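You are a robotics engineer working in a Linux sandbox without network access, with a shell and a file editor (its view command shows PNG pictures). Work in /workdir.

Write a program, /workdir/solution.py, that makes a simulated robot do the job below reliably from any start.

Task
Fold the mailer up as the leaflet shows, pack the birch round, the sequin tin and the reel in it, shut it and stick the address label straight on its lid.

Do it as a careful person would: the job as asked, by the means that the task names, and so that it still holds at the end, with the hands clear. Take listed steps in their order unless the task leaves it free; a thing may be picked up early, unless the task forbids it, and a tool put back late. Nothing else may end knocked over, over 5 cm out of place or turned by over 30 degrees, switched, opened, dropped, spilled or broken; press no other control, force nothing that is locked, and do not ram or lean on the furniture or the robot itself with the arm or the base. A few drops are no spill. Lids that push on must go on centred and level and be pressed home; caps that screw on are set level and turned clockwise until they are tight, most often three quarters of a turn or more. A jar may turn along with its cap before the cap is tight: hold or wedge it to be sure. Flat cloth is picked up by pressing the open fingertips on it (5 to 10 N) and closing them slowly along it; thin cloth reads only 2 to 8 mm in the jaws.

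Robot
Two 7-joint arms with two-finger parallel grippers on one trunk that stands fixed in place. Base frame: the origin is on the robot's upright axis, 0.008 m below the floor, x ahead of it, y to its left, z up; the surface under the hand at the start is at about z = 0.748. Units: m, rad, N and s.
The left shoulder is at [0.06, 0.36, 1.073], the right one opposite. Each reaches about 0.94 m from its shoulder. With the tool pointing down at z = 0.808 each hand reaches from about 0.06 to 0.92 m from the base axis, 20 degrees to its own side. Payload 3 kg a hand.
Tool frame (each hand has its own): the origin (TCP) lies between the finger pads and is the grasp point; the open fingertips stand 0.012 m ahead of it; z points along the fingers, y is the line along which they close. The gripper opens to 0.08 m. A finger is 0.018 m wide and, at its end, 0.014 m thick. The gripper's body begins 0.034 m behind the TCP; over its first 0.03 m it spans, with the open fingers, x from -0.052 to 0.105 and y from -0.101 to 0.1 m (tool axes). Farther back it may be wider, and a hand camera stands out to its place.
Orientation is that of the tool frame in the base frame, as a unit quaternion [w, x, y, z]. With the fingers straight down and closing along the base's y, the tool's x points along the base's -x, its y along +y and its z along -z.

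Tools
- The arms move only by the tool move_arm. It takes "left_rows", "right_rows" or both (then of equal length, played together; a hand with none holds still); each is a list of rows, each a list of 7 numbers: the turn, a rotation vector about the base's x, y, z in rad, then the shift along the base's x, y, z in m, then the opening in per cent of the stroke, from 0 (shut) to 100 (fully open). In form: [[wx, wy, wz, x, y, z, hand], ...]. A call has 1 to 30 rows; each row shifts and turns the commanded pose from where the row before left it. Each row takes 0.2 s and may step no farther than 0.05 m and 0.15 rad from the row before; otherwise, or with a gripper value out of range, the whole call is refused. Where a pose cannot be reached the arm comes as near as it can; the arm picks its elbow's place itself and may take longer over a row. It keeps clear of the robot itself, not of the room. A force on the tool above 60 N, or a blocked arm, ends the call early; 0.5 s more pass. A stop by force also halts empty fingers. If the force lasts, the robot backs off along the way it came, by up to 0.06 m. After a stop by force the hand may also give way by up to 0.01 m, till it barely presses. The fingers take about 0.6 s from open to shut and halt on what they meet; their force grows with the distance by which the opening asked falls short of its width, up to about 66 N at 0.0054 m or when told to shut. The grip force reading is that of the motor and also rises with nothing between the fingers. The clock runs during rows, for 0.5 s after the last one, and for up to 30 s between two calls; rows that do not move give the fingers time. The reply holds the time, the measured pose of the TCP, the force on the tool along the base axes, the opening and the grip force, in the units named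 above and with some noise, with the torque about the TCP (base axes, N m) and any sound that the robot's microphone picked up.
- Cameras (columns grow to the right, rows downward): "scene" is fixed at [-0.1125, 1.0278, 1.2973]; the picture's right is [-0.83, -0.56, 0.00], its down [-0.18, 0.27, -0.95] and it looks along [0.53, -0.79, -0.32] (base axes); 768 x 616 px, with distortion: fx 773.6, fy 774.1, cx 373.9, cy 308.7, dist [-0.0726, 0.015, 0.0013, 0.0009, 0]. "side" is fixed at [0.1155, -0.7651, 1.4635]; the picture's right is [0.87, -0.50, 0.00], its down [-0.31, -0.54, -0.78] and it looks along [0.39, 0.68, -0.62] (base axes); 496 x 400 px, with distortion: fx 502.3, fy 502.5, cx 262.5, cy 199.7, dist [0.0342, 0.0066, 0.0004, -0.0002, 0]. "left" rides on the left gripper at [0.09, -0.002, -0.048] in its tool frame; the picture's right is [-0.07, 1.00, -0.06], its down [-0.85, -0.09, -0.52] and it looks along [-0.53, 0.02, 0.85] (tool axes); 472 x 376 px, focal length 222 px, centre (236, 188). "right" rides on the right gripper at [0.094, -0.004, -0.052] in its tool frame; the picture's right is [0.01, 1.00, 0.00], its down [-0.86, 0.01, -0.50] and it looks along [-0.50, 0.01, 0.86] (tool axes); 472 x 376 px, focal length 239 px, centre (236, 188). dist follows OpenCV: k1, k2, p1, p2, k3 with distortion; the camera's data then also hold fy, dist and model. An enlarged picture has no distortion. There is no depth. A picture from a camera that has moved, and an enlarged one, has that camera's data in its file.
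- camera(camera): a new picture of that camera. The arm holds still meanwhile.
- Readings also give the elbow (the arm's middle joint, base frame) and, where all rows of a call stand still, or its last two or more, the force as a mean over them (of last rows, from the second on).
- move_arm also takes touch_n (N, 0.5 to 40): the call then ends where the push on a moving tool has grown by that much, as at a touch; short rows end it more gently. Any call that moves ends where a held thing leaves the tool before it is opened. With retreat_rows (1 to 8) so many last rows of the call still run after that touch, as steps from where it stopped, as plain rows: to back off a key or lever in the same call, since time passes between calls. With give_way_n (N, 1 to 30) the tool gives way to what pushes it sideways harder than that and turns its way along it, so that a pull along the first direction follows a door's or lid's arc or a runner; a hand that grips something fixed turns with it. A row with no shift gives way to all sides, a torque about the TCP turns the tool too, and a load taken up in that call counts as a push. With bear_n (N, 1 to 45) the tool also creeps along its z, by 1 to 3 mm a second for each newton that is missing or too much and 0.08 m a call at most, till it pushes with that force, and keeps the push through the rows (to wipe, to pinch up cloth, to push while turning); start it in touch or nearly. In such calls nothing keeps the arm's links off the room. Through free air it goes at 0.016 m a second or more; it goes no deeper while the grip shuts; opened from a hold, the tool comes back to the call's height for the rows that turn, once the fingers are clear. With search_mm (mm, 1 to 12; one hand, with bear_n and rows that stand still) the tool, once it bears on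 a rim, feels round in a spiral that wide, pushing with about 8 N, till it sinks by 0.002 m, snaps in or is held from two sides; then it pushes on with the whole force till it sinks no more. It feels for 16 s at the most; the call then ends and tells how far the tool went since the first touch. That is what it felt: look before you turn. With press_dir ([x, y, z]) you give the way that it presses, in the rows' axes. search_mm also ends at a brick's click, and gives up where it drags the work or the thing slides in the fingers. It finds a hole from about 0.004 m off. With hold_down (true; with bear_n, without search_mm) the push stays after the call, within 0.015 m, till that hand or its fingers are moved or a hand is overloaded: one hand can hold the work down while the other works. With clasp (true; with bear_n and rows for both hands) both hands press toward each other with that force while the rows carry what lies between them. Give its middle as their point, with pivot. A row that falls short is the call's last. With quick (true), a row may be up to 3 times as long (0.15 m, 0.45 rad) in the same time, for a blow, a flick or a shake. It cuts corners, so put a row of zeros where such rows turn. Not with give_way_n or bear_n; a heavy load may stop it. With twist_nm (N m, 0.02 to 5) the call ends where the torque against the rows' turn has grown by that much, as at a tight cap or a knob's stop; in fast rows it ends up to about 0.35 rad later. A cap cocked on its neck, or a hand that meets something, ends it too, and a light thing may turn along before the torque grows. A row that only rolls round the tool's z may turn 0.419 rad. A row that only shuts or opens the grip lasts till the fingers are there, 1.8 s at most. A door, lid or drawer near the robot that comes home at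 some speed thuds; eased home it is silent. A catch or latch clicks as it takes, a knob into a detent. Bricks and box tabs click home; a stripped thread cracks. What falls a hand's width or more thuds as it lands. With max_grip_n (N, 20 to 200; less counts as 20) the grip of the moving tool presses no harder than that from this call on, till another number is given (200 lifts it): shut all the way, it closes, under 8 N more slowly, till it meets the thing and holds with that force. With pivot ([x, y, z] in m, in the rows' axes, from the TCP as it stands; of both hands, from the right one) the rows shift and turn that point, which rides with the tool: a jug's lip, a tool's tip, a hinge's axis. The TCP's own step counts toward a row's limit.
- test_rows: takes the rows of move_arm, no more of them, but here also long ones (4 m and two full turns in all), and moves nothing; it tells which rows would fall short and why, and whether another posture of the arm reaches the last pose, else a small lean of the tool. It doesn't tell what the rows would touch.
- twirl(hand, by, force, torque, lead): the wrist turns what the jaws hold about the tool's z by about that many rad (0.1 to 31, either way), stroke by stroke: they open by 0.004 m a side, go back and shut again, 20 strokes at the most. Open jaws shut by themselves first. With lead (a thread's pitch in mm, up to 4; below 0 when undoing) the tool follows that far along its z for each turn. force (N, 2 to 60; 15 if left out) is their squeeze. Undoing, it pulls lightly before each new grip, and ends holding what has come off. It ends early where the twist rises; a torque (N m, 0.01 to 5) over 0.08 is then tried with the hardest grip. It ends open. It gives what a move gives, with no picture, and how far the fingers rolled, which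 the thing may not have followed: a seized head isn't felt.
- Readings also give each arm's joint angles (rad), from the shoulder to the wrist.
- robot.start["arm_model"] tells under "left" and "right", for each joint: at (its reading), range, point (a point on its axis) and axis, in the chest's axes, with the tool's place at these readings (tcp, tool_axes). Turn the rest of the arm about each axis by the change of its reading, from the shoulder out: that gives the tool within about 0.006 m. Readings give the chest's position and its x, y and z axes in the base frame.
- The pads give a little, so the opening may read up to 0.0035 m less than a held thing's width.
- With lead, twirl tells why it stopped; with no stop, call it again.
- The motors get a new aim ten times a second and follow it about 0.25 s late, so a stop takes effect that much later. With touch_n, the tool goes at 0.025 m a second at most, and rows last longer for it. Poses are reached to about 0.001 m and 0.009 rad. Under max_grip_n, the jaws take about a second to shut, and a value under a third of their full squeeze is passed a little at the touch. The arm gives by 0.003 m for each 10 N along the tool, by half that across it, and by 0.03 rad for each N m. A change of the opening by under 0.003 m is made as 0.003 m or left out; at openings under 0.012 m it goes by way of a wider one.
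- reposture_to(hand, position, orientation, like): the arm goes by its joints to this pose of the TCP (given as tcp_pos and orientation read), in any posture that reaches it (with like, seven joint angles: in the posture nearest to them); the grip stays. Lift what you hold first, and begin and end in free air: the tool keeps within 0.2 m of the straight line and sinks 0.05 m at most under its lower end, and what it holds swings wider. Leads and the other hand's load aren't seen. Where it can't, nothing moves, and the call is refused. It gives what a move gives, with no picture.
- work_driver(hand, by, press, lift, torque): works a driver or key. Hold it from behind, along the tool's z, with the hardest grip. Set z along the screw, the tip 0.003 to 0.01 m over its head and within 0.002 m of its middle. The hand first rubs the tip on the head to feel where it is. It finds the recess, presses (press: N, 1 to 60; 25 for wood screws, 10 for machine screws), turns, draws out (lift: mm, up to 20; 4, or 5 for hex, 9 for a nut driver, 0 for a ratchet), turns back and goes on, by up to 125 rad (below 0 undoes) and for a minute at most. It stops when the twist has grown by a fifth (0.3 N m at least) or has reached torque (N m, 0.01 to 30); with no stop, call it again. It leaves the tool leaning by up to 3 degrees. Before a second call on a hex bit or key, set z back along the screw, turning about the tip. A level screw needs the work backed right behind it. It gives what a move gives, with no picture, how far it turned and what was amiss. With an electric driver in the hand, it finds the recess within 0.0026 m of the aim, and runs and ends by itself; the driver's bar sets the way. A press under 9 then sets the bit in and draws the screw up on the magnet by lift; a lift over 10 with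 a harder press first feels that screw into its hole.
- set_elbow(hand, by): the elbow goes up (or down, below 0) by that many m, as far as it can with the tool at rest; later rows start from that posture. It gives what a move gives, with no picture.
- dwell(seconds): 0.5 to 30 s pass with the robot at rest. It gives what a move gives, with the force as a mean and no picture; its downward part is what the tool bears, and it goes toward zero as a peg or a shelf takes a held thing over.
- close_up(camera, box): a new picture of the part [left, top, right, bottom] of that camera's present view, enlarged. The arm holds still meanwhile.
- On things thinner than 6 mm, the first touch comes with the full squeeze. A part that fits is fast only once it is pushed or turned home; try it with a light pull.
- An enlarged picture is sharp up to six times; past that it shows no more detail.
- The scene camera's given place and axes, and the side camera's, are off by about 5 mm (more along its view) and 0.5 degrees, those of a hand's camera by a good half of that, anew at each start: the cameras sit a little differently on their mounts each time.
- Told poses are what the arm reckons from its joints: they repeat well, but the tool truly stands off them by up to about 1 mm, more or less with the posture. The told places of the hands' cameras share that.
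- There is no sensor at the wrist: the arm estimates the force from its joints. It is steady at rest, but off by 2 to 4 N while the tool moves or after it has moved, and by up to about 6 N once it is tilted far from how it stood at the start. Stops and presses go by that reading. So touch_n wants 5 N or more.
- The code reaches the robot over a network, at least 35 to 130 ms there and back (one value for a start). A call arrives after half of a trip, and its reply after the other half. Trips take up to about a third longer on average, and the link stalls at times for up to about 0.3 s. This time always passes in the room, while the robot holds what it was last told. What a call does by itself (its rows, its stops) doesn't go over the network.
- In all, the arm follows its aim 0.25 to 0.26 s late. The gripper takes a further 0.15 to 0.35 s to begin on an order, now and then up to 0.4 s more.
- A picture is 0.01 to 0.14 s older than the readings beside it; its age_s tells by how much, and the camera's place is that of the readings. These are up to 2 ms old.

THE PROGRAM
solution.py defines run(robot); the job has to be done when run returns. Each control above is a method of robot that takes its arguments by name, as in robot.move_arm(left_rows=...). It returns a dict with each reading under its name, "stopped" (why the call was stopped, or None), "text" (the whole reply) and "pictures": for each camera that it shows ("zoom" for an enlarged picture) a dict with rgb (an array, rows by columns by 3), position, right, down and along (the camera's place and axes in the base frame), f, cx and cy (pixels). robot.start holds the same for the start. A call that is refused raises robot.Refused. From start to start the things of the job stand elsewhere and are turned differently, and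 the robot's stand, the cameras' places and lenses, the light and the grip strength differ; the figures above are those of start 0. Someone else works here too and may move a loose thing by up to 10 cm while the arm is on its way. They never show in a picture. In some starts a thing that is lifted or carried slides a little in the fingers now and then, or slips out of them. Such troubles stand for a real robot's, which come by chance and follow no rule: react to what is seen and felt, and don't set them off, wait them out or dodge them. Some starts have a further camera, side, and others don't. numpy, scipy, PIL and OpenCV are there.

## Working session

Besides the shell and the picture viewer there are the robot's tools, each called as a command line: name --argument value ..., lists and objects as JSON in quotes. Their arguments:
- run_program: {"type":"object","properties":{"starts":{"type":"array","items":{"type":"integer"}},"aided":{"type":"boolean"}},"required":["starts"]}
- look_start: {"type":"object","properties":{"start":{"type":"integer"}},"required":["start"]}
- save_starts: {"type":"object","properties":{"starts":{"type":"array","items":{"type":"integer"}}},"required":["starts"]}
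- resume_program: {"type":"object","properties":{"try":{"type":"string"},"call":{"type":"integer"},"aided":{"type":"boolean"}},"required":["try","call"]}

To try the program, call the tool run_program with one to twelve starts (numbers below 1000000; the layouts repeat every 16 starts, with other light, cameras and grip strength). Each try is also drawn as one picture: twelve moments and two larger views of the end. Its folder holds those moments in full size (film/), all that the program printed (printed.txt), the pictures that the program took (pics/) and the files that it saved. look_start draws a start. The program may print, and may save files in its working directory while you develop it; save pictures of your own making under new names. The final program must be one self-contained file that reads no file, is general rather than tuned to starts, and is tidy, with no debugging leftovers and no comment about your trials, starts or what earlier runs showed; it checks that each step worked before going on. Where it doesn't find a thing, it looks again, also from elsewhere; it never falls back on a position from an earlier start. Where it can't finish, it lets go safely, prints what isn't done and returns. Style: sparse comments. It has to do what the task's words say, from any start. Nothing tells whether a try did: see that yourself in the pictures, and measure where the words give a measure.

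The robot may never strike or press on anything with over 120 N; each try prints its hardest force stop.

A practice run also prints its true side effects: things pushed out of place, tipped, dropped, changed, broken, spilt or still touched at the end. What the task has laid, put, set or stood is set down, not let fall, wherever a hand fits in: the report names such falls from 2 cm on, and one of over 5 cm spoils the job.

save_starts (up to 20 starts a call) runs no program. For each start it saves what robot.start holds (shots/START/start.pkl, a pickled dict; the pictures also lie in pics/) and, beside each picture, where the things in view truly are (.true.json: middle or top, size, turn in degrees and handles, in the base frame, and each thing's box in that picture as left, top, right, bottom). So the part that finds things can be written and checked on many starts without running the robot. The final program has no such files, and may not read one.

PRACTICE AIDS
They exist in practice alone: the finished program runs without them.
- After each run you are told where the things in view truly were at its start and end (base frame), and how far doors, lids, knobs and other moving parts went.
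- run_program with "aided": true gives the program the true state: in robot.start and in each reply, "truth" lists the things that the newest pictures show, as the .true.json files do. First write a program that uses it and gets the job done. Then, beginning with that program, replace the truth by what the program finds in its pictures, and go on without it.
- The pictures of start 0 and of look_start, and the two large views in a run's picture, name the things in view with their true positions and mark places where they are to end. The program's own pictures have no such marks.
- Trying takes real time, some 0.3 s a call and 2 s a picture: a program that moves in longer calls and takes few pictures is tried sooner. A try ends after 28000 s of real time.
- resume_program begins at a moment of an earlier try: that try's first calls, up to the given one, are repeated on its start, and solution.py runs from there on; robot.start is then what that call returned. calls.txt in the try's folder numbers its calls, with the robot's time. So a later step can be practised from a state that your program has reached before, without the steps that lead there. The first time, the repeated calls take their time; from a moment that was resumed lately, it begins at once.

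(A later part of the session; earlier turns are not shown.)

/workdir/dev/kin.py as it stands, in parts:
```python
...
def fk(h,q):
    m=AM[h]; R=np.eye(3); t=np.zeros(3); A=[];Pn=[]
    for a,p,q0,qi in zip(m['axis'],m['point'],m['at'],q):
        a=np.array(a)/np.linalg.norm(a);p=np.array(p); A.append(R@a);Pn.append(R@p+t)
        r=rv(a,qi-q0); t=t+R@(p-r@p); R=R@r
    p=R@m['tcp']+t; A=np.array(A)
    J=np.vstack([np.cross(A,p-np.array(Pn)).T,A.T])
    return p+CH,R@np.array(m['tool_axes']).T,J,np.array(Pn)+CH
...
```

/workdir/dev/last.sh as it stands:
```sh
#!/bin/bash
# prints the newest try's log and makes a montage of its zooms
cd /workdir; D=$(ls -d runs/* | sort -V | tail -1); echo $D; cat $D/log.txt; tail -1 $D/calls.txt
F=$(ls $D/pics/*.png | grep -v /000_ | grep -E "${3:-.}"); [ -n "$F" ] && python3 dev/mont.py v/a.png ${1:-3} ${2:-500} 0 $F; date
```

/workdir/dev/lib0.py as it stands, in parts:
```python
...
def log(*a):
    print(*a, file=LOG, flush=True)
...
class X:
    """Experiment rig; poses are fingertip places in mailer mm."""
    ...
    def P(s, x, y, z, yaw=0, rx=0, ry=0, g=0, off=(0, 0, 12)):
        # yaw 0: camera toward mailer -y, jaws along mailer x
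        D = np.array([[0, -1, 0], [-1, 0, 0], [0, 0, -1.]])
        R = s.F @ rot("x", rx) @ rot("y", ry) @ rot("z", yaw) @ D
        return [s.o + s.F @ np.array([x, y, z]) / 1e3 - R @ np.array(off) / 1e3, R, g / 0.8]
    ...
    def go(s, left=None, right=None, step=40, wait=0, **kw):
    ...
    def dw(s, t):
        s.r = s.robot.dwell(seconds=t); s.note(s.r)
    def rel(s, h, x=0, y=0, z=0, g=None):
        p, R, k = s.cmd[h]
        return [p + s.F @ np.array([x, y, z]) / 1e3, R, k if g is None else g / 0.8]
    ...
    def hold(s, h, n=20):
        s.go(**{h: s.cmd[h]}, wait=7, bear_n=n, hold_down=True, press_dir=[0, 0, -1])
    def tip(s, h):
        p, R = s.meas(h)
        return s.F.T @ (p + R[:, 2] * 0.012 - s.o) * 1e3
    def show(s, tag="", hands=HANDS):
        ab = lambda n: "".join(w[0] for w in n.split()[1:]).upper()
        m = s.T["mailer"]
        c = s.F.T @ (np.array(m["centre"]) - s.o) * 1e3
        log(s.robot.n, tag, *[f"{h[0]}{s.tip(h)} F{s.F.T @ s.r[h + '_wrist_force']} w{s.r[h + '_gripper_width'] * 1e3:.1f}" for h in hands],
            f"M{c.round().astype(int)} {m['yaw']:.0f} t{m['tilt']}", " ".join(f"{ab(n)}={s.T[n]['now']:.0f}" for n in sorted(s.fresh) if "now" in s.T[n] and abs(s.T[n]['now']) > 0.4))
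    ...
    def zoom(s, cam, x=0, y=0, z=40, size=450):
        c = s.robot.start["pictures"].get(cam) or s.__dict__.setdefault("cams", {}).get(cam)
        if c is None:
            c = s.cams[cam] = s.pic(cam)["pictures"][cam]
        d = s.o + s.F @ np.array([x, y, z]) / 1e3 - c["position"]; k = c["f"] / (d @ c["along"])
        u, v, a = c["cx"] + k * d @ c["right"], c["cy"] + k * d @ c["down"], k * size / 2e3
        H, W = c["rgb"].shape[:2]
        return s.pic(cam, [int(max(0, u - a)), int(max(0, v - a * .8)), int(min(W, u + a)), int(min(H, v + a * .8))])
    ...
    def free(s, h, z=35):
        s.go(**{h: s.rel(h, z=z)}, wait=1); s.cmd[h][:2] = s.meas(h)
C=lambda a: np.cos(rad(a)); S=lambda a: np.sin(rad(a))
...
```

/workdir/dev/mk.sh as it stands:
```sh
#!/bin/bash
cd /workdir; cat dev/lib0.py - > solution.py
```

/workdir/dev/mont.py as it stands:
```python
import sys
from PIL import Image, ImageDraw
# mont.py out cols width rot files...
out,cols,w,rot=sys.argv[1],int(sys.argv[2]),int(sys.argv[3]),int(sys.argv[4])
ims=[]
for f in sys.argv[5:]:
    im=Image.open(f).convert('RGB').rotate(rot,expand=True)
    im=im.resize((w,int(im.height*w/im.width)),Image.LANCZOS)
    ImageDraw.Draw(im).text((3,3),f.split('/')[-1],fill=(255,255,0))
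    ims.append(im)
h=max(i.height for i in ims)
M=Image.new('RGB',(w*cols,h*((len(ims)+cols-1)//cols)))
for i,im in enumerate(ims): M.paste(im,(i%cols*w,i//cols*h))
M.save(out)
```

```bash
cd /workdir; dev/last.sh 2 600
```

```text
runs/018_start10
4 table l[-169.4  202.7    0.2] F[ 0.1 -2.   2.6] w0.0 r[ 70.7 200.1   3.9] F[  2.5 -15.1  33.7] w70.0 M[1 0 1] -87 t0 
6 edge l[-160.   202.6    0.5] F[-0.3 -1.   0.4] w0.0 M[1 0 1] -87 t0 
7 flick l[-119.3  202.3   57.9] F[-1.6 -0.4  3.6] w0.0 M[1 0 1] -87 t0 LLW=72
8 rel l[-114.2  194.2   75. ] F[ 1.1 -0.8  1. ] w79.6 M[1 0 1] -87 t0 LLW=34
9 straddle l[-118.8  195.1   16.7] F[ 0.3 -1.1  1.9] w79.6 M[1 0 1] -87 t0 LLW=33
10 in l[-86.8 194.8  25.5] F[-1.8 -0.6  1.9] w13.6 M[1 0 1] -87 t0 LLW=83
11 pinch l[-86.4 194.8  25.5] F[-1.8  0.3  2.1] w2.8 M[1 0 1] -87 t0 LLW=91
   STOP stopped in row 11 (right hand): the force on the tool passed its limit at 132 N (the readings are from after the stop); the commanded pose is now the 
15 (15, 5) l[-86.  189.9  49.6] F[-0.1 -0.7  1.2] w2.8 M[6 0 9] -85 t4 LLW=87 L=2 RFE=-25 ROW=3
16 (45, 15) l[-86.  165.7  90.2] F[0.9 0.3 0.1] w2.8 M[  9 -14  25] -83 t10 LLW=79 L=7 RFE=-25 RIW=2 ROW=6 RWT=2
17 (75, 30) l[-86.4 123.1 121.6] F[0.5 0.6 1. ] w2.8 M[ 15 -35  30] -78 t13 LLW=74 L=15 RBE=1 RFE=-24 RIW=2 ROW=7 RWT=3
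18 (100, 45) l[-86.8  77.9 133. ] F[ 0.1 -0.3 -0.1] w2.8 M[ 21 -56  28] -74 t11 LLW=73 L=26 RBE=1 RFE=-19 RIW=2 ROW=7 RWT=3
19 (125, 55) l[-88.7  40.2 126.2] F[-4.9  2.   1.8] w2.8 M[ 26 -75  23] -71 t10 LLW=72 L=38 RBE=4 RFE=-13 RIW=2 ROW=7 RWT=2
20 (140, 55) l[-92.1  29.8 115.1] F[-10.2   4.4   4.7] w2.8 M[ 28 -83  21] -69 t10 BW=12 LLW=72 L=47 RBE=8 RFE=-11 RIW=0 ROW=9
21 (153, 55) l[-93.2  21.3 102. ] F[-13.3   4.9   5.8] w2.8 M[ 28 -85  18] -69 t9 BW=4 LLW=73 L=60 RBE=8 RFE=-11 ROW=9
25 (120, 50) l[-86.8  49.2 126. ] F[-0.4 -2.2 -0.7] w2.8 M[ 25 -69  29] -72 t11 BW=10 LLW=73 L=45 RBE=1 RFE=-19 RIW=2 ROW=4 RWT=4
26 (90, 35) l[-81.9  97.3 126.7] F[ 7.8 -6.8 -3.7] w2.8 M[ 22 -49  37] -78 t10 LLW=75 L=29 RBE=1 RFE=-19 RIW=6 ROW=-4 RWT=8
28 off l[-86.6  80.4 187.2] F[ 1.2 -0.8 -0.1] w20.0 r[201.5   7.9   5.6] F[-11.   -4.5  33.1] w80.0 M[ 19 -45   2] -79 t1 LLW=52 L=28 RBE=1 RFE=-19 RIW=1 RWT=1
49 99.9 s close_up
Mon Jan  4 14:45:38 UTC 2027
```

```bash
cd /workdir; dev/mk.sh <<'EOF'
def run(robot):
    x=X(robot); P=x.P; R=['right']; L=['left']; x.cmd['left'][2]=0
    x.free('right'); x.go(right=[P(170,100,170,90,g=60),P(190,50,170,0,g=60),P(190,-10,150,-90,ry=15,g=60)]); x.go(right=P(190,-10,10,-90,ry=15,g=60),step=15); x.hold('right',35); x.show('hold'); log(x.r['right_joint angles'])
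    def ch(b,A,g=0):
        return P(-87,61.5+69*C(b)+64.5*C(A)-23.5*S(A),1.5+69*S(b)+64.5*S(A)+23.5*C(A),-179,rx=A-15,g=g)
    prev=(0,0)
    for c in ((15,5),(45,15),(75,30),(100,45),(125,50),(140,50),(153,50),(120,45),(90,35)):
        x.go(left=[ch(*v) for v in np.linspace(prev,c,6)[1:]],step=12); x.show(str(c),L); prev=c
        if c[0]==153: x.dw(4); x.zoom('side',0,60,80,500)
        if np.linalg.norm(x.r['left_wrist_force'])>30: break
    x.go(left=ch(*c,g=20),wait=3); x.go(left=x.rel('left',z=60,y=-20),step=12); x.show('off')
    x.zoom('side',0,60,80,500)
EOF
```

```text
(no output)
```

resume_program --try "018_start10" --call 31 --aided true

```text
start 10: the program ran to its end; ended at 105 s after 19 calls; force stops 0; side effects: post label feed is still touched; post box right inner is still touched; picture: runs/019_start10/film.png
truly, at the start (base frame, m): mailer middle [0.479, -0.068, 0.743], turned -87.0 degrees; birch round middle [0.449, 0.339, 0.758], turned 166.0 degrees; mailer inside top [0.483, -0.068, 0.745], turned -87.0 degrees; sequin tin middle [0.525, 0.308, 0.758], turned 34.0 degrees; reel middle [0.572, 0.235, 0.759], turned 80.0 degrees; address label middle [0.481, -0.391, 0.817], turned -106.0 degrees; mailer right outer wall middle [0.486, -0.201, 0.743], turned to 0.0 degrees (shut 90.0, open 0.0); mailer right wall top middle [0.489, -0.238, 0.743], turned to 0.0 degrees (shut 90.0, open 0.0); mailer right inner wall middle [0.491, -0.276, 0.743], turned to 0.0 degrees (shut 90.0, open 0.0); mailer right back ear middle [0.58, -0.185, 0.743], turned to 0.0 degrees (shut 90.0, open 0.0); label feeder middle [0.506, -0.399, 0.779], turned -106.0 degrees; mailer right front ear middle [0.391, -0.196, 0.743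], turned to -0.0 degrees (shut 90.0, open 0.0); mailer back wall middle [0.575, -0.062, 0.743], turned to -0.0 degrees (shut 90.0, open 0.0); mailer right lid wing middle [0.676, -0.169, 0.743], turned to 0.0 degrees (shut 90.0, open 0.0); goods board middle [0.512, 0.303, 0.746], turned -132.0 degrees; mailer front wall middle [0.383, -0.073, 0.743], turned to 0.0 degrees (shut 90.0, open 0.0)
truly, at the end (base frame, m): mailer middle [0.479, -0.07, 0.743], turned -85.0 degrees; birch round middle [0.449, 0.339, 0.758], turned 166.0 degrees; mailer inside top [0.483, -0.07, 0.745], turned -85.0 degrees; sequin tin middle [0.525, 0.308, 0.758], turned 34.0 degrees; reel middle [0.572, 0.235, 0.759], turned 80.0 degrees; address label middle [0.481, -0.392, 0.817], turned -106.0 degrees; mailer right wall top middle [0.494, -0.24, 0.743], turned to -0.6 degrees (shut 90.0, open 0.0); mailer right inner wall middle [0.497, -0.277, 0.743], turned to 0.7 degrees (shut 90.0, open 0.0); mailer right outer wall middle [0.491, -0.202, 0.743], turned to -0.0 degrees (shut 90.0, open 0.0); mailer right front ear middle [0.416, -0.196, 0.776], turned to -24.3 degrees (shut 90.0, open 0.0); mailer right back ear middle [0.581, -0.184, 0.758], turned to 1.2 degrees (shut 90.0, open 0.0); mailer left lid wing middle [0.619, 0.045, 0.832], turned to 52.2 degrees (shut 90.0, open 0.0); label feeder middle [0.506, -0.399, 0.779], turned -106.0 degrees; mailer lid middle [0.643, -0.056, 0.818], turned to 22.2 degrees (shut 90.0, open 0.0); mailer tuck flap middle [0.71, -0.05, 0.875], turned to -22.0 degrees (shut 90.0, open 0.0); mailer left back ear middle [0.56, 0.06, 0.758], turned to -0.0 degrees (shut 90.0, open 0.0)
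truly, parts that move: mailer right outer wall turns from 90 (shut) to 0 (open) degrees: 0 at the start, -0.5 to 5.3 on the way, -0 at the end; mailer right wall top turns from 90 (shut) to 0 (open) degrees: 0 at the start, -0.6 to 1.9 on the way, -0.6 at the end; mailer right inner wall turns from 90 (shut) to 0 (open) degrees: 0 at the start, 0 to 2.3 on the way, 0.7 at the end; mailer right back ear turns from 90 (shut) to 0 (open) degrees: 0 at the start, -1.1 to 2.5 on the way, 1.2 at the end; mailer right front ear turns from 90 (shut) to 0 (open) degrees: -0 at the start, -24.6 to -0 on the way, -24.3 at the end; mailer back wall turns from 90 (shut) to 0 (open) degrees: -0 at the start, -0 to 65.6 on the way, 35.1 at the end; mailer right lid wing turns from 90 (shut) to 0 (open) degrees: 0 at the start, 0 to 0.2 on the way, 0.2 at the end; mailer front wall turns from 90 (shut) to 0 (open) degrees: 0 at the start, 0 to 88.1 on the way, 88.1 at the end
```

```bash
cd /workdir; dev/last.sh 2 600
```

```text
runs/019_start10
4 hold l[-87.1 195.2  25.2] F[-0.1 -0.8  2.7] w2.8 r[187.5 -10.1   4.2] F[-9.4 -5.6 32.9] w60.0 M[3 1 1] -86 t0 LLW=90 RFE=-25
[0.161, 0.415, 0.115, 2.519, 0.869, 0.239, 0.937]
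5 (15, 5) l[-87.6 191.3  48.2] F[0.2 1.6 0.2] w2.8 M[3 1 9] -86 t4 BW=3 LLW=86 L=2 RBE=1 RFE=-25 RIW=1 ROW=2 RWT=1
6 (45, 15) l[-91.4 170.1  90.3] F[-4.3  7.4  1.7] w2.8 M[ 3 -8 23] -83 t9 BW=11 LLW=80 L=5 RBE=2 RFE=-25 RIW=2 ROW=5 RWT=2
7 (75, 30) l[-93.4 129.  121.9] F[-7.6  8.3  3.9] w2.8 M[  0 -17  16] -81 t7 BW=34 LLW=83 L=2 RBE=2 RFE=-24 RIW=1 ROW=5 RWT=1
8 (100, 45) l[-94.3  84.2 134.2] F[-9.4  5.6  3.6] w2.8 M[  0 -17   6] -81 t3 BW=58 LLW=86 L=-2 RBE=-1 RFE=-24 ROW=2
9 (125, 50) l[-96.1  52.4 128.1] F[-16.9   3.9  12.3] w2.8 M[ -1 -17   1] -81 t0 BW=66 LLW=88 L=9 RBE=-1 RFE=-24
10 (140, 50) l[-94.7  39.5 118.6] F[-13.7   6.3  17.4] w2.8 M[  0 -17   1] -81 t0 BW=61 LLW=88 L=26 RBE=-1 RFE=-24 TF=-6
   SHORT left 0.013001653044326138 0.06005800687498923 [0.827, 0.332, -0.175, 2.297, -1.538, 0.38, -0.92]
11 (153, 50) l[-93.8  31.6 105.9] F[-13.7   7.9  17.5] w2.8 M[  0 -17   1] -81 t0 BW=55 LLW=88 L=44 RBE=-1 RFE=-24 TF=-32
15 (120, 45) l[-87.5  48.2 113.7] F[-9.8 -2.4  1.3] w3.2 M[  0 -15   8] -81 t4 BW=46 LLW=87 L=48 RFE=-24 ROW=4 TF=-46
   SHORT left 0.014449188300450397 0.06973082411155204 [0.419, 0.417, 0.173, 2.135, -0.599, 0.429, -2.007]
16 (90, 35) l[-83.6  91.  115.9] F[-4.7 -5.  -1.9] w2.8 M[ 2 -2 12] -85 t3 BW=34 LLW=87 L=43 RBE=1 RFE=-24 RIW=2 ROW=-0 RWT=2 TF=-31
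18 off l[-83.1  82.4 189.2] F[ 1.4 -0.7  0.3] w20.0 r[188.5  -8.3   4.3] F[-9.2 -0.9 33.4] w60.0 M[ 2 -1  1] -85 t0 LLW=52 L=22 RBE=1 RFE=-24 RIW=1 RWT=-1 TF=-22
50 105.4 s close_up
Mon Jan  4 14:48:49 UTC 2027
```

```bash
cd /workdir; dev/mk.sh <<'EOF'
def run(robot):
    x=X(robot); P=x.P; R=['right']; L=['left']
    x.go(left=[P(-120,178,50,-179,rx=-15,g=80),P(-120,178,14,-179,rx=-15,g=80)],step=12)
    x.go(left=[P(-80-g/2,178,z,-179,rx=-15,g=g) for g,z in ((60,14),(50,16),(40,20),(30,22),(20,22),(14,22))],step=12,wait=2); x.show('in',L)
    x.go(left=P(-87,178,22,-179,rx=-15),wait=5,max_grip_n=200); x.show('pinch',L)
    x.free('right'); x.go(right=[P(90,150,130,90,g=80),P(60,20,130,0,rx=-20,g=80),P(25,-10,90,0,rx=-20,g=80)]); x.go(right=P(25,-10,11,0,rx=-20,g=80),step=10); x.hold('right',35); x.show('hold')
    def ch(b,A,g=0):
        return P(-87,61.5+69*C(b)+47.5*C(A)-20.5*S(A),1.5+69*S(b)+47.5*S(A)+20.5*C(A),-179,rx=A-15,g=g)
    prev=(0,0)
    for c in ((15,0),(45,0),(80,10),(100,20),(125,35),(140,42),(153,50),(120,40),(90,30)):
        x.go(left=[ch(*v) for v in np.linspace(prev,c,6)[1:]],step=12); x.show(str(c),L); prev=c
        if np.linalg.norm(x.r['left_wrist_force'])>25: break
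        if c[0]==80:
            x.zoom('side',0,60,80,500)
            x.free('right',80); x.go(right=[P(75,-61.5,130,90,rx=10,g=40),P(75,-64,95,90,g=40)]); x.go(right=P(75,-61.5,38,90,g=40),step=10);x.go(right=P(75,-61.5,38,90),wait=5); x.show('front')
        if c[0]==153: x.dw(4); x.zoom('side',0,60,80,500)
    x.go(left=ch(*c,g=20),wait=3); x.go(left=x.rel('left',z=60,y=-20),step=12); x.show('off')
    x.zoom('side',0,60,80,500)
EOF
```

```text
(no output)
```

resume_program --try "018_start10" --call 28 --aided true

```text
start 10: the program ran to its end; ended at 102 s after 22 calls; force stops 2, the hardest at 73 N; side effects: none; picture: runs/020_start10/film.png
truly, at the start (base frame, m): mailer middle [0.479, -0.068, 0.743], turned -87.0 degrees; birch round middle [0.449, 0.339, 0.758], turned 166.0 degrees; mailer inside top [0.483, -0.068, 0.745], turned -87.0 degrees; sequin tin middle [0.525, 0.308, 0.758], turned 34.0 degrees; reel middle [0.572, 0.235, 0.759], turned 80.0 degrees; address label middle [0.481, -0.391, 0.817], turned -106.0 degrees; mailer right outer wall middle [0.486, -0.201, 0.743], turned to 0.0 degrees (shut 90.0, open 0.0); mailer right wall top middle [0.489, -0.238, 0.743], turned to 0.0 degrees (shut 90.0, open 0.0); mailer right inner wall middle [0.491, -0.276, 0.743], turned to 0.0 degrees (shut 90.0, open 0.0); mailer right back ear middle [0.58, -0.185, 0.743], turned to 0.0 degrees (shut 90.0, open 0.0); label feeder middle [0.506, -0.399, 0.779], turned -106.0 degrees; mailer right front ear middle [0.391, -0.196, 0.743], turned to -0.0 degrees (shut 90.0, open 0.0); mailer back wall middle [0.575, -0.062, 0.743], turned to -0.0 degrees (shut 90.0, open 0.0); mailer right lid wing middle [0.676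, -0.169, 0.743], turned to 0.0 degrees (shut 90.0, open 0.0); goods board middle [0.512, 0.303, 0.746], turned -132.0 degrees; mailer front wall middle [0.383, -0.073, 0.743], turned to 0.0 degrees (shut 90.0, open 0.0)
truly, at the end (base frame, m): mailer middle [0.378, -0.101, 0.764], turned -77.0 degrees; birch round middle [0.449, 0.339, 0.758], turned 166.0 degrees; mailer inside top [0.382, -0.1, 0.764], turned -77.0 degrees; sequin tin middle [0.525, 0.308, 0.758], turned 34.0 degrees; reel middle [0.572, 0.235, 0.759], turned 80.0 degrees; address label middle [0.481, -0.391, 0.817], turned -106.0 degrees; mailer back wall middle [0.468, -0.081, 0.747], turned to 25.6 degrees (shut 90.0, open 0.0); mailer front wall middle [0.331, -0.112, 0.817], turned to 87.4 degrees (shut 90.0, open 0.0); mailer right outer wall middle [0.407, -0.231, 0.764], turned to 0.3 degrees (shut 90.0, open 0.0); mailer right back ear middle [0.494, -0.2, 0.747], turned to 0.3 degrees (shut 90.0, open 0.0); mailer right front ear middle [0.346, -0.231, 0.82], turned to -24.7 degrees (shut 90.0, open 0.0); mailer right wall top middle [0.416, -0.268, 0.764], turned to 0.5 degrees (shut 90.0, open 0.0); mailer left lid wing middle [0.538, 0.041, 0.768], turned to 51.9 degrees (shut 90.0, open 0.0); mailer left back ear middle [0.439, 0.039, 0.747], turned to -0.0 degrees (shut 90.0, open 0.0); mailer lid middle [0.56, -0.06, 0.748], turned to -8.6 degrees (shut 90.0, open 0.0); mailer right lid wing middle [0.585, -0.17, 0.748], turned to 0.2 degrees (shut 90.0, open 0.0)
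truly, parts that move: mailer right outer wall turns from 90 (shut) to 0 (open) degrees: 0 at the start, 0 to 3.8 on the way, 0.3 at the end; mailer right wall top turns from 90 (shut) to 0 (open) degrees: 0 at the start, 0 to 1.1 on the way, 0.5 at the end; mailer right inner wall turns from 90 (shut) to 0 (open) degrees: 0 at the start, 0 to 0 on the way, 0 at the end; mailer right back ear turns from 90 (shut) to 0 (open) degrees: 0 at the start, 0 to 0.3 on the way, 0.3 at the end; mailer right front ear turns from 90 (shut) to 0 (open) degrees: -0 at the start, -24.7 to -0 on the way, -24.7 at the end; mailer back wall turns from 90 (shut) to 0 (open) degrees: -0 at the start, -0 to 67.5 on the way, 25.6 at the end; mailer right lid wing turns from 90 (shut) to 0 (open) degrees: 0 at the start, 0 to 0.2 on the way, 0.2 at the end; mailer front wall turns from 90 (shut) to 0 (open) degrees: 0 at the start, 0 to 95.7 on the way, 87.4 at the end
```

```bash
cd /workdir; dev/last.sh 3 500
```

```text
runs/020_start10
2 in l[-87.6 178.7  22.2] F[-2.1 -0.6  2. ] w14.0 M[0 0 1] -87 t0 LLW=82
3 pinch l[-87.3 178.5  22.6] F[-2.6 -2.4  2.4] w2.8 M[0 0 1] -87 t0 LLW=91
7 hold l[-87.1 179.8  22.7] F[-0.8  0.6  2.4] w2.8 r[ 25.3 -10.    5.1] F[  5.4 -15.1  36.2] w80.0 M[3 3 1] -86 t0 FW=88 LLW=90 RFE=-25
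8 (15, 0) l[-87.3 177.3  38.3] F[ 0.9  3.6 -3.7] w2.8 M[3 3 1] -86 t0 BW=12 FW=88 LLW=90 L=-10 RFE=-25
9 (45, 0) l[-87.  160.9  70.6] F[ 1.8  5.8 -3.6] w2.8 M[3 3 1] -86 t0 BW=37 FW=88 LLW=90 L=-30 RFE=-25
   >> ['left hand out of reach, approached as far as the arm can: row 5 (row 5: the arm would meet the other arm; short by 0.008 m and 0.035 rad)']
10 (80, 10) l[-86.6 128.   98.9] F[0.5 8.1 2.7] w2.8 M[3 3 1] -86 t0 BW=67 FW=88 LLW=89 L=-52 RFE=-25
   STOP stopped in row 6 (right hand): the force on the tool passed its limit at 73 N (the readings are from after the stop); the commanded pose is now the me
   STOP stopped in row 2 (right hand): the force on the tool passed its limit at 60 N (the readings are from after the stop); the commanded pose is now the me
16 front l[-87.6 126.4  94.5] F[ 1.  -0.6  0.6] w2.8 r[ 65.5 -52.3  67.3] F[-1.1  0.8 -1.5] w20.8 M[  3 -28  12] -85 t6 BW=30 FW=92 LLW=86 L=-20 RFE=-25 ROW=2 RWT=1
17 (100, 20) l[-87.6  84.8  99.9] F[ 0.9 -0.5  0.5] w2.8 M[  5 -57   9] -84 t4 BW=37 FW=88 LLW=86 L=-14 RFE=-25 ROW=3 RWT=1
18 (125, 35) l[-87.7  47.4  98.6] F[0.7 2.  3.8] w2.8 M[  8 -77   1] -83 t0 BW=46 FW=88 LLW=88 L=-6 RFE=-25 ROW=1 RWT=1
19 (140, 42) l[-87.6  37.6 101.7] F[ 0.5 20.6 22. ] w2.8 M[  8 -78   1] -83 t0 BW=47 FW=88 LLW=87 L=4 RFE=-25 RWT=1
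21 off l[-87.8   7.6 148. ] F[ 0.4 -0.7 -0.9] w20.0 r[ 65.2 -52.7  68.1] F[-1.4  0.6 -1.9] w40.0 M[  28 -104   22] -77 t20 BW=26 FW=87 LLW=52 L=-9 RFE=-25 RWT=0
50 102.1 s close_up
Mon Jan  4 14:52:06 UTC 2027
```

```bash
cd /workdir; python3 -c "
import sys; sys.path.insert(0,'dev')
from kin import *
np.set_printoptions(precision=3,suppress=True,linewidth=150)
for h in AM:
    if h in('left','right'):
        print(h,AM[h]['range']); p,R,J,Pn=fk(h,np.zeros(7)); print(p,R.tolist()); print(np.c_[Pn,J[3:].T])
"; dev/mk.sh <<'EOF'
def run(robot):
    x=X(robot); P=x.P; R=['right']; L=['left']; x.cmd['left'][2]=0
    x.free('right',80); x.go(right=[P(80,100,130,90,g=40),P(75,-61.5,130,90,g=40),P(75,-62,95,90,g=40)]); x.go(right=P(75,-61.5,31,90,g=40),step=10);x.go(right=P(75,-61.5,31,90),wait=5); x.show('front')
    def ch(b,A,g=0):
        return P(-87,61.5+69*C(b)+47.5*C(A)-20.5*S(A),1.5+69*S(b)+47.5*S(A)+20.5*C(A),-179,rx=A-15,g=g)
    prev=(0,0)
    for c in ((10,25),(25,55),(45,55),(70,55),(100,55),(125,55),(140,55),(153,55),(120,45),(90,35)):
        x.go(left=[ch(*v) for v in np.linspace(prev,c,6)[1:]],step=12); x.show(str(c),L); prev=c; log('   ',x.r['left_joint angles'])
        if np.linalg.norm(x.r['left_wrist_force'])>30: break
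        if c[0]==153: x.dw(4); x.zoom('side',0,60,80,500)
    x.go(left=ch(*c,g=20),wait=3); x.go(left=x.rel('left',x=-25,g=70),wait=2); x.go(left=x.rel('left',z=60,y=-20),step=12); x.show('off')
    x.zoom('side',0,60,80,500)
EOF
```

```text
left [[-2.86234, 2.86234], [-1.72788, 1.72788], [-2.86234, 2.86234], [0.10472, 3.03687], [-2.86234, 2.86234], [-0.57596, 3.12414], [-3.64774, 2.07694]]
[-0.028  0.36   1.98 ] [[1.0000004950290442, -0.00020215009181024198, 9.488764480177457e-05], [0.00020234278706193892, 1.0000000165239182, 7.784167621739243e-05], [-9.486339386132306e-05, -7.802245597348817e-05, 1.0000005124683728]]
[[ 0.06   0.36   1.073  0.     0.    -1.   ]
 [ 0.06   0.36   1.073 -0.     1.     0.   ]
 [ 0.06   0.36   1.389  0.    -0.    -1.   ]
 [ 0.142  0.36   1.389 -0.     1.    -0.   ]
 [ 0.06   0.36   1.773 -0.    -0.    -1.   ]
 [ 0.06   0.36   1.773 -0.     1.    -0.   ]
 [-0.028  0.36   1.88  -0.    -0.    -1.   ]]
right [[-2.86234, 2.86234], [-1.72788, 1.72788], [-2.86234, 2.86234], [0.10472, 3.03687], [-2.86234, 2.86234], [-0.57596, 3.12414], [-3.64774, 2.07694]]
[-0.028 -0.36   1.98 ] [[1.0000000404698415, 0.0002214043013725211, -7.051683399707915e-06], [-0.00022138445060576964, 1.0000000252740058, -2.0726003398124397e-05], [7.017095096575476e-06, 2.078756468032617e-05, 1.0000000247603527]]
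[[ 0.06  -0.36   1.073  0.     0.     1.   ]
 [ 0.06  -0.36   1.073 -0.     1.     0.   ]
 [ 0.06  -0.36   1.389 -0.    -0.     1.   ]
 [ 0.143 -0.36   1.389 -0.     1.     0.   ]
 [ 0.06  -0.36   1.773 -0.    -0.     1.   ]
 [ 0.06  -0.36   1.773  0.     1.     0.   ]
 [-0.028 -0.36   1.88  -0.    -0.     1.   ]]
```

resume_program --try "020_start10" --call 31 --aided true

```text
start 10: the program ran to its end; ended at 96 s after 15 calls; force stops 0; side effects: post box front is still touched; picture: runs/021_start10/film.png
truly, at the start (base frame, m): mailer middle [0.479, -0.068, 0.743], turned -87.0 degrees; birch round middle [0.449, 0.339, 0.758], turned 166.0 degrees; mailer inside top [0.483, -0.068, 0.745], turned -87.0 degrees; sequin tin middle [0.525, 0.308, 0.758], turned 34.0 degrees; reel middle [0.572, 0.235, 0.759], turned 80.0 degrees; address label middle [0.481, -0.391, 0.817], turned -106.0 degrees; mailer right outer wall middle [0.486, -0.201, 0.743], turned to 0.0 degrees (shut 90.0, open 0.0); mailer right wall top middle [0.489, -0.238, 0.743], turned to 0.0 degrees (shut 90.0, open 0.0); mailer right inner wall middle [0.491, -0.276, 0.743], turned to 0.0 degrees (shut 90.0, open 0.0); mailer right back ear middle [0.58, -0.185, 0.743], turned to 0.0 degrees (shut 90.0, open 0.0); label feeder middle [0.506, -0.399, 0.779], turned -106.0 degrees; mailer right front ear middle [0.391, -0.196, 0.743], turned to -0.0 degrees (shut 90.0, open 0.0); mailer back wall middle [0.575, -0.062, 0.743], turned to -0.0 degrees (shut 90.0, open 0.0); mailer right lid wing middle [0.676, -0.169, 0.743], turned to 0.0 degrees (shut 90.0, open 0.0); goods board middle [0.512, 0.303, 0.746], turned -132.0 degrees; mailer front wall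 middle [0.383, -0.073, 0.743], turned to 0.0 degrees (shut 90.0, open 0.0)
truly, at the end (base frame, m): mailer middle [0.48, -0.072, 0.743], turned -87.0 degrees; birch round middle [0.449, 0.339, 0.758], turned 166.0 degrees; mailer inside top [0.484, -0.072, 0.745], turned -87.0 degrees; sequin tin middle [0.525, 0.308, 0.758], turned 34.0 degrees; reel middle [0.572, 0.235, 0.759], turned 80.0 degrees; address label middle [0.481, -0.391, 0.817], turned -106.0 degrees; mailer right front ear middle [0.414, -0.196, 0.776], turned to -24.6 degrees (shut 90.0, open 0.0); mailer front wall middle [0.419, -0.075, 0.777], turned to 89.9 degrees (shut 90.0, open 0.0); mailer right outer wall middle [0.487, -0.205, 0.743], turned to 0.4 degrees (shut 90.0, open 0.0); mailer right wall top middle [0.489, -0.243, 0.744], turned to 0.1 degrees (shut 90.0, open 0.0); mailer right inner wall middle [0.491, -0.28, 0.744], turned to -0.0 degrees (shut 90.0, open 0.0); mailer right back ear middle [0.573, -0.19, 0.765], turned to 0.1 degrees (shut 90.0, open 0.0); mailer left front ear middle [0.401, 0.044, 0.776], turned to -24.6 degrees (shut 90.0, open 0.0); mailer back wall middle [0.568, -0.067, 0.766], turned to 40.6 degrees (shut 90.0, open 0.0); mailer left back ear middle [0.56, 0.055, 0.765], turned to 0.1 degrees (shut 90.0, open 0.0); mailer left outer wall middle [0.473, 0.061, 0.744], turned to 0.4 degrees (shut 90.0, open 0.0)
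truly, parts that move: mailer right outer wall turns from 90 (shut) to 0 (open) degrees: 0 at the start, 0 to 0.9 on the way, 0.4 at the end; mailer right wall top turns from 90 (shut) to 0 (open) degrees: 0 at the start, 0 to 0.1 on the way, 0.1 at the end; mailer right inner wall turns from 90 (shut) to 0 (open) degrees: 0 at the start, 0 to 0 on the way, -0 at the end; mailer right back ear turns from 90 (shut) to 0 (open) degrees: 0 at the start, 0 to 0.1 on the way, 0.1 at the end; mailer right front ear turns from 90 (shut) to 0 (open) degrees: -0 at the start, -24.6 to -0 on the way, -24.6 at the end; mailer back wall turns from 90 (shut) to 0 (open) degrees: -0 at the start, -0 to 105.4 on the way, 40.6 at the end; mailer right lid wing turns from 90 (shut) to 0 (open) degrees: 0 at the start, 0 to 0.2 on the way, 0.2 at the end; mailer front wall turns from 90 (shut) to 0 (open) degrees: 0 at the start, 0 to 101 on the way, 89.9 at the end
```

```bash
cd /workdir; dev/last.sh 2 600
```

```text
runs/021_start10
4 front l[-86.1 178.8  22.5] F[-1.  -5.7  6.9] w2.8 r[ 74.  -60.2  31.7] F[-2.2  2.7 -2.1] w2.8 M[3 1 1] -86 t0 FW=89 LLW=90 RFE=-25
5 (10, 25) l[-86.2 164.   52. ] F[ 2.  -3.4  0.7] w2.8 M[3 0 2] -86 t0 BW=9 FW=89 LLW=90 L=15 RFE=-25
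    [0.319, 0.7, 0.215, 1.833, -0.445, 0.515, -2.222]
6 (25, 55) l[-87.8 135.5  80.7] F[ 2.1  1.7 -0.2] w2.8 M[ 3 -2  6] -86 t4 BW=11 FW=94 LLW=89 L=38 RFE=-25
    [1.176, 0.698, -0.716, 2.033, -1.276, 0.021, -1.089]
7 (45, 55) l[-89.5 126.9 101.5] F[-1.6  8.8  1.2] w2.8 M[ 3 -5 12] -85 t10 BW=11 FW=101 LLW=90 L=33 RFE=-25 ROW=1
    [1.222, 0.632, -0.744, 2.08, -1.3, 0.058, -1.077]
8 (70, 55) l[-88.8 100.4 117.8] F[-0.8  6.   2. ] w2.8 M[ 2 -5  9] -85 t8 BW=37 FW=98 LLW=89 L=20 RFE=-25 ROW=1
    [1.285, 0.541, -0.763, 2.161, -1.337, 0.108, -1.054]
9 (100, 55) l[-88.2  64.2 120.9] F[-0.3  4.8  3.9] w2.8 M[ 2 -6  1] -85 t0 BW=79 FW=91 LLW=89 L=-15 RFE=-25 ROW=1
    [1.37, 0.471, -0.787, 2.239, -1.419, 0.155, -0.958]
10 (125, 55) l[-86.7  32.9 119.6] F[-3.  -3.8 31.3] w2.8 M[ 2 -6  1] -85 t0 BW=105 FW=91 LLW=89 L=-41 RFE=-25 ROW=1
    [1.457, 0.429, -0.82, 2.304, -1.452, 0.19, -0.895]
13 off l[-111.5   12.1  167.6] F[ 2.  -1.5 -0.1] w70.4 r[ 75.1 -61.2  31.6] F[-1.4 -0.7 -1.5] w2.8 M[4 0 1] -87 t0 BW=41 FW=90 LFE=-25 RFE=-25
46 95.7 s close_up
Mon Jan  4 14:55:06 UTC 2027
```

```bash
cd /workdir; dev/mk.sh <<'EOF'
def run(robot):
    x=X(robot); P=x.P; R=['right']; L=['left']; x.cmd['right'][2]=0; x.show('s')
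    t=x.tip('right')
    def ch(b,l,lean=0,ex=0,g=0):
        return P(t[0],t[1]-189+69*C(b)+(120+ex)*C(b+l),1.5+69*S(b)+(120+ex)*S(b+l),90,rx=lean,off=(0,0,12+t[2]-1.5),g=g)
    prev=(0,0,0,0)
    for c in ((8,12,0,0),(45,30,0,0),(80,30,10,0),(105,30,25,0),(70,20,10,0),(48,0,0,0),(44,0,0,3),(44,0,0,6),(52,-20,0,0),(70,-35,0,0),(100,-55,0,0),(125,-80,0,0),(140,-97,0,0),(150,-108,0,0),(158,-118,0,0),(125,-90,10,0),(90,-68,0,0)):
        x.go(right=[ch(*v) for v in np.linspace(prev,c,5)[1:]],step=10); x.show(str(c),R); prev=c
        if c[0]==158: x.dw(2); x.zoom('side',0,60,80,500)
        if np.linalg.norm(x.r['right_wrist_force'])>35: break
    x.go(right=[ch(*c,g=g) for g in (10,20,30,40,50,60,70)]); x.go(right=x.rel('right',y=20,z=60),step=8); x.show('off')
    x.zoom('side',0,60,80,500); x.show('off')
EOF
```

```text
(no output)
```

resume_program --try "016_start10" --call 40 --aided true

```text
start 10: the program ran to its end; ended at 132 s after 23 calls; force stops 0; side effects: post box left inner is still touched; picture: runs/022_start10/film.png
truly, at the start (base frame, m): mailer middle [0.479, -0.068, 0.743], turned -87.0 degrees; birch round middle [0.449, 0.339, 0.758], turned 166.0 degrees; mailer inside top [0.483, -0.068, 0.745], turned -87.0 degrees; sequin tin middle [0.525, 0.308, 0.758], turned 34.0 degrees; reel middle [0.572, 0.235, 0.759], turned 80.0 degrees; address label middle [0.481, -0.391, 0.817], turned -106.0 degrees; mailer right outer wall middle [0.486, -0.201, 0.743], turned to 0.0 degrees (shut 90.0, open 0.0); mailer right wall top middle [0.489, -0.238, 0.743], turned to 0.0 degrees (shut 90.0, open 0.0); mailer right inner wall middle [0.491, -0.276, 0.743], turned to 0.0 degrees (shut 90.0, open 0.0); mailer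 right back ear middle [0.58, -0.185, 0.743], turned to 0.0 degrees (shut 90.0, open 0.0); label feeder middle [0.506, -0.399, 0.779], turned -106.0 degrees; mailer right front ear middle [0.391, -0.196, 0.743], turned to -0.0 degrees (shut 90.0, open 0.0); mailer back wall middle [0.575, -0.062, 0.743], turned to -0.0 degrees (shut 90.0, open 0.0); mailer right lid wing middle [0.676, -0.169, 0.743], turned to 0.0 degrees (shut 90.0, open 0.0); goods board middle [0.512, 0.303, 0.746], turned -132.0 degrees; mailer front wall middle [0.383, -0.073, 0.743], turned to 0.0 degrees (shut 90.0, open 0.0)
truly, at the end (base frame, m): mailer middle [0.421, -0.072, 0.743], turned -88.0 degrees; birch round middle [0.449, 0.339, 0.758], turned 166.0 degrees; mailer inside top [0.425, -0.072, 0.745], turned -88.0 degrees; sequin tin middle [0.525, 0.308, 0.758], turned 34.0 degrees; reel middle [0.572, 0.235, 0.759], turned 80.0 degrees; address label middle [0.481, -0.391, 0.817], turned -106.0 degrees; mailer left inner wall middle [0.412, 0.136, 0.743], turned to 0.3 degrees (shut 90.0, open 0.0); mailer left wall top middle [0.414, 0.099, 0.743], turned to -0.3 degrees (shut 90.0, open 0.0); mailer left outer wall middle [0.416, 0.061, 0.743], turned to 0.0 degrees (shut 90.0, open 0.0); mailer tuck flap middle [0.599, -0.064, 0.898], turned to 5.2 degrees (shut 90.0, open 0.0); mailer left front ear middle [0.342, 0.045, 0.776], turned to -24.5 degrees (shut 90.0, open 0.0); mailer left back ear middle [0.51, 0.055, 0.75], turned to 1.3 degrees (shut 90.0, open 0.0); mailer lid middle [0.571, -0.065, 0.812], turned to 60.5 degrees (shut 90.0, open 0.0); mailer right lid wing middle [0.576, -0.178, 0.812], turned to 0.0 degrees (shut 90.0, open 0.0); mailer left lid wing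 middle [0.566, 0.047, 0.812], turned to 0.0 degrees (shut 90.0, open 0.0); goods board middle [0.512, 0.303, 0.746], turned -132.0 degrees
truly, parts that move: mailer right outer wall turns from 90 (shut) to 0 (open) degrees: 0 at the start, 0 to 0 on the way, 0 at the end; mailer right wall top turns from 90 (shut) to 0 (open) degrees: 0 at the start, 0 to 0 on the way, 0 at the end; mailer right inner wall turns from 90 (shut) to 0 (open) degrees: 0 at the start, 0 to 0 on the way, 0 at the end; mailer right back ear turns from 90 (shut) to 0 (open) degrees: 0 at the start, 0 to 0 on the way, 0 at the end; mailer right front ear turns from 90 (shut) to 0 (open) degrees: -0 at the start, -24.6 to -0 on the way, -24.6 at the end; mailer back wall turns from 90 (shut) to 0 (open) degrees: -0 at the start, -0.1 to 37 on the way, 9.9 at the end; mailer right lid wing turns from 90 (shut) to 0 (open) degrees: 0 at the start, 0 to 0 on the way, 0 at the end; mailer front wall turns from 90 (shut) to 0 (open) degrees: 0 at the start, 0 to 90 on the way, 87.7 at the end
```

```bash
cd /workdir; dev/last.sh 2 600 | sed -E 's/ (LFE|RFE)=-2[45]//g'
```

```text
runs/022_start10
0 s l[-206.7   -4.1    2.7] F[-4.  -8.  29.3] w79.2 r[ 38.6 251.6  36.3] F[-0.2  0.1  3.9] w2.8 M[0 0 1] -88 t0 LBE=1 TF=89
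1 (8, 12, 0, 0) r[ 38.9 244.6  85.2] F[-4.6 -0.3 -2.2] w2.8 M[0 0 1] -88 t0 BW=10 LBE=1 L=8 TF=71
2 (45, 30, 0, 0) r[ 39.4 145.4 203.2] F[-1.   7.9  4.3] w2.8 M[0 0 1] -88 t0 LBE=1 L=15 TF=24
3 (80, 30, 10, 0) r[ 40.1  28.  216.6] F[3.7 0.8 5.8] w2.8 M[0 0 1] -88 t0 LBE=1 L=29 TF=-8
4 (105, 30, 25, 0) r[ 39.9 -55.  183.8] F[2.1 1.8 1.3] w2.8 M[0 0 2] -88 t0 FW=88 LBE=1 L=33 TF=-21
5 (70, 20, 10, 0) r[ 39.9  80.3 219.3] F[2.5 2.  1.6] w2.8 M[0 0 1] -88 t0 LBE=1 L=24 TF=9
6 (48, 0, 0, 0) r[ 38.7 189.  174.6] F[ 1.2 -1.9  0.3] w2.8 M[0 0 2] -88 t0 BW=37 LBE=1 L=17 TF=36
7 (44, 0, 0, 3) r[ 38.4 199.9 167.4] F[ 0.3 -1.6 -1. ] w2.8 M[0 0 4] -88 t0 BW=34 LBE=1 LIW=1 LOW=-2 LWT=1 L=14 TF=41
8 (44, 0, 0, 6) r[ 38.6 201.2 168.7] F[-1.  -3.6 -2.6] w2.8 M[0 0 6] -88 t0 BW=34 LBE=1 LIW=2 LOW=-4 LWT=2 L=14 TF=41
9 (52, -20, 0, 0) r[ 39.1 207.4 153.9] F[1.7 2.  3.4] w2.8 M[0 0 1] -88 t0 BW=28 LBE=1 L=17 TF=45
10 (70, -35, 0, 0) r[ 39.  186.6 171.4] F[-0.6  6.6  3.9] w2.8 M[0 0 1] -88 t0 BW=30 LBE=1 L=27 TF=34
11 (100, -55, 0, 0) r[ 39.6 136.9 190.5] F[1.8 4.5 3.4] w2.8 M[0 0 1] -88 t0 BW=31 LBE=1 L=51 TF=9
12 (125, -80, 0, 0) r[ 39.6 109.  177.7] F[2.1 1.6 3.1] w2.8 M[0 0 1] -88 t0 BW=19 LBE=1 L=80 TF=-8
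13 (140, -97, 0, 0) r[ 39.3  97.7 162.4] F[2.2 2.3 2.6] w2.8 M[0 0 2] -88 t0 BW=8 LBE=1 L=97 TF=-15
14 (150, -108, 0, 0) r[ 39.4  93.  150.3] F[1.3 2.1 1.2] w2.8 M[0 0 2] -88 t0 LBE=1 L=108 TF=-18
15 (158, -118, 0, 0) r[ 40.   90.2 148. ] F[ 9.5 -7.1 24.8] w2.8 M[0 0 1] -88 t0 LBE=1 L=111 TF=-22
19 (125, -90, 10, 0) r[ 38.6 114.9 159.2] F[ 0.9 -0.2  0.5] w2.8 M[0 0 2] -88 t0 BW=3 LBE=1 L=92 TF=5
20 (90, -68, 0, 0) r[ 38.6 174.2 149. ] F[2.7 0.4 1.5] w2.8 M[0 0 2] -88 t0 LBE=1 L=69 TF=20
22 off l[-206.6   -3.9    2.7] F[-3.5 -7.8 29.2] w79.6 r[ 37.8 193.1 207.6] F[ 0.7 -0.  -2.8] w69.6 M[0 0 1] -88 t0 LBE=1 L=60 TF=5
23 off l[-206.6   -3.9    2.7] F[-3.5 -7.8 29.2] w79.6 r[ 37.8 193.1 207.6] F[ 0.7 -0.  -2.8] w69.6 M[0 0 1] -88 t0 LBE=1 L=60 TF=5
63 131.6 s close_up
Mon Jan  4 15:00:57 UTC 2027
```

View /workdir/v/a.png

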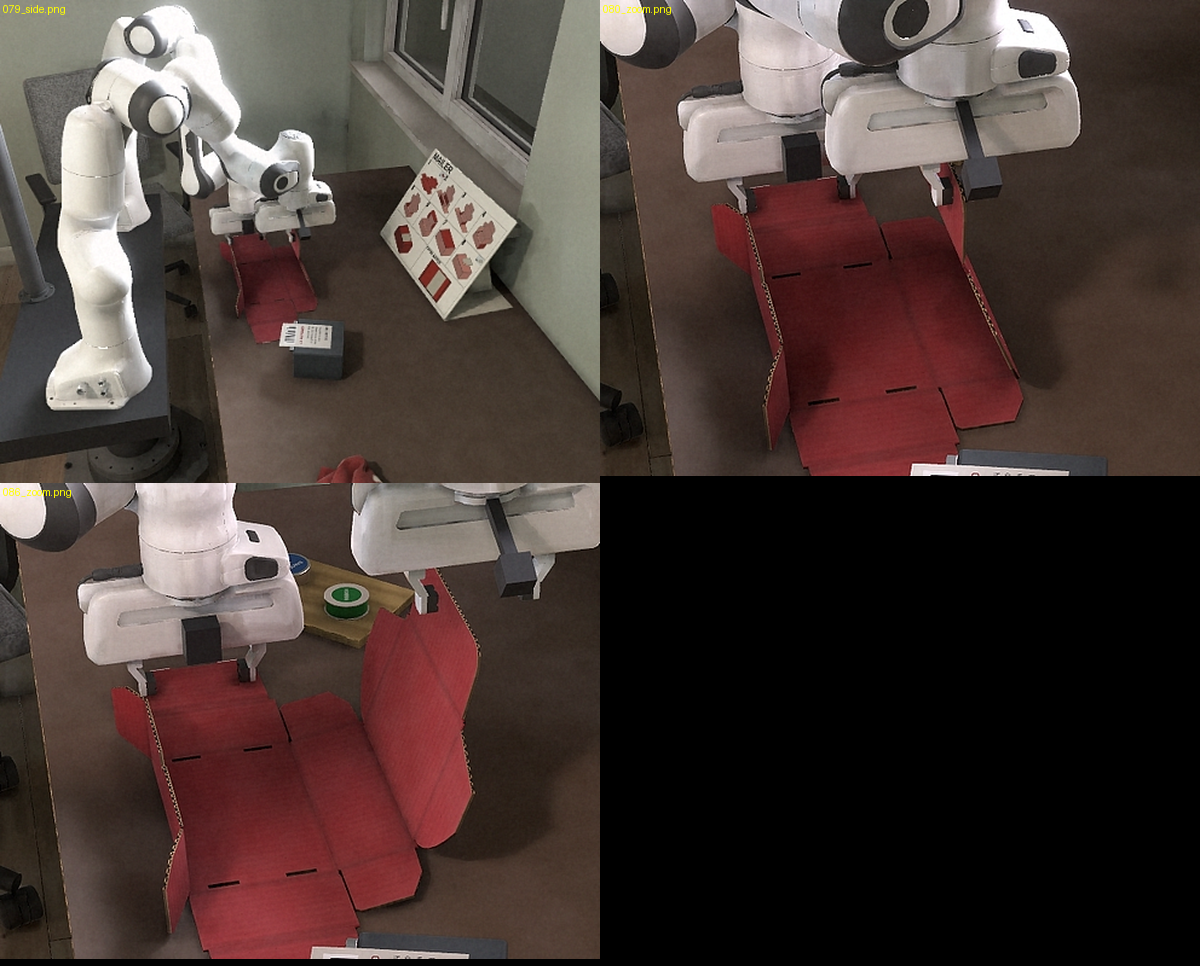

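```bash
cd /workdir; python3 - <<'EOF'
s=open('solution.py').read()
import re
s=re.sub(r"for c in \(\(8,12.*\):", "for c in ((8,12,0,0),(45,30,0,0),(80,30,10,0),(105,30,25,0),(70,20,10,0),(48,0,0,0),(46,0,-25,1),(46,0,-25,5),(56,-22,-25,0),(70,-35,-15,0),(100,-45,0,0),(125,-60,0,0),(140,-75,0,0),(150,-90,0,0),(156,-110,0,0),(125,-85,10,0),(90,-64,0,0)):", s)
s=s.replace("x.dw(2); x.zoom('side',0,60,80,500)","x.dw(1); x.zoom('side',0,60,80,500); x.show('top')")
open('solution.py','w').write(s)
EOF
sed -i 's/cat $D\/log.txt/sed -E "s\/ (LFE|RFE)=-2[45]\/\/g" $D\/log.txt/; s/grep -E "${3:-.}"/grep -E "${3:-zoom}"/' dev/last.sh
```

```text
(no output)
```

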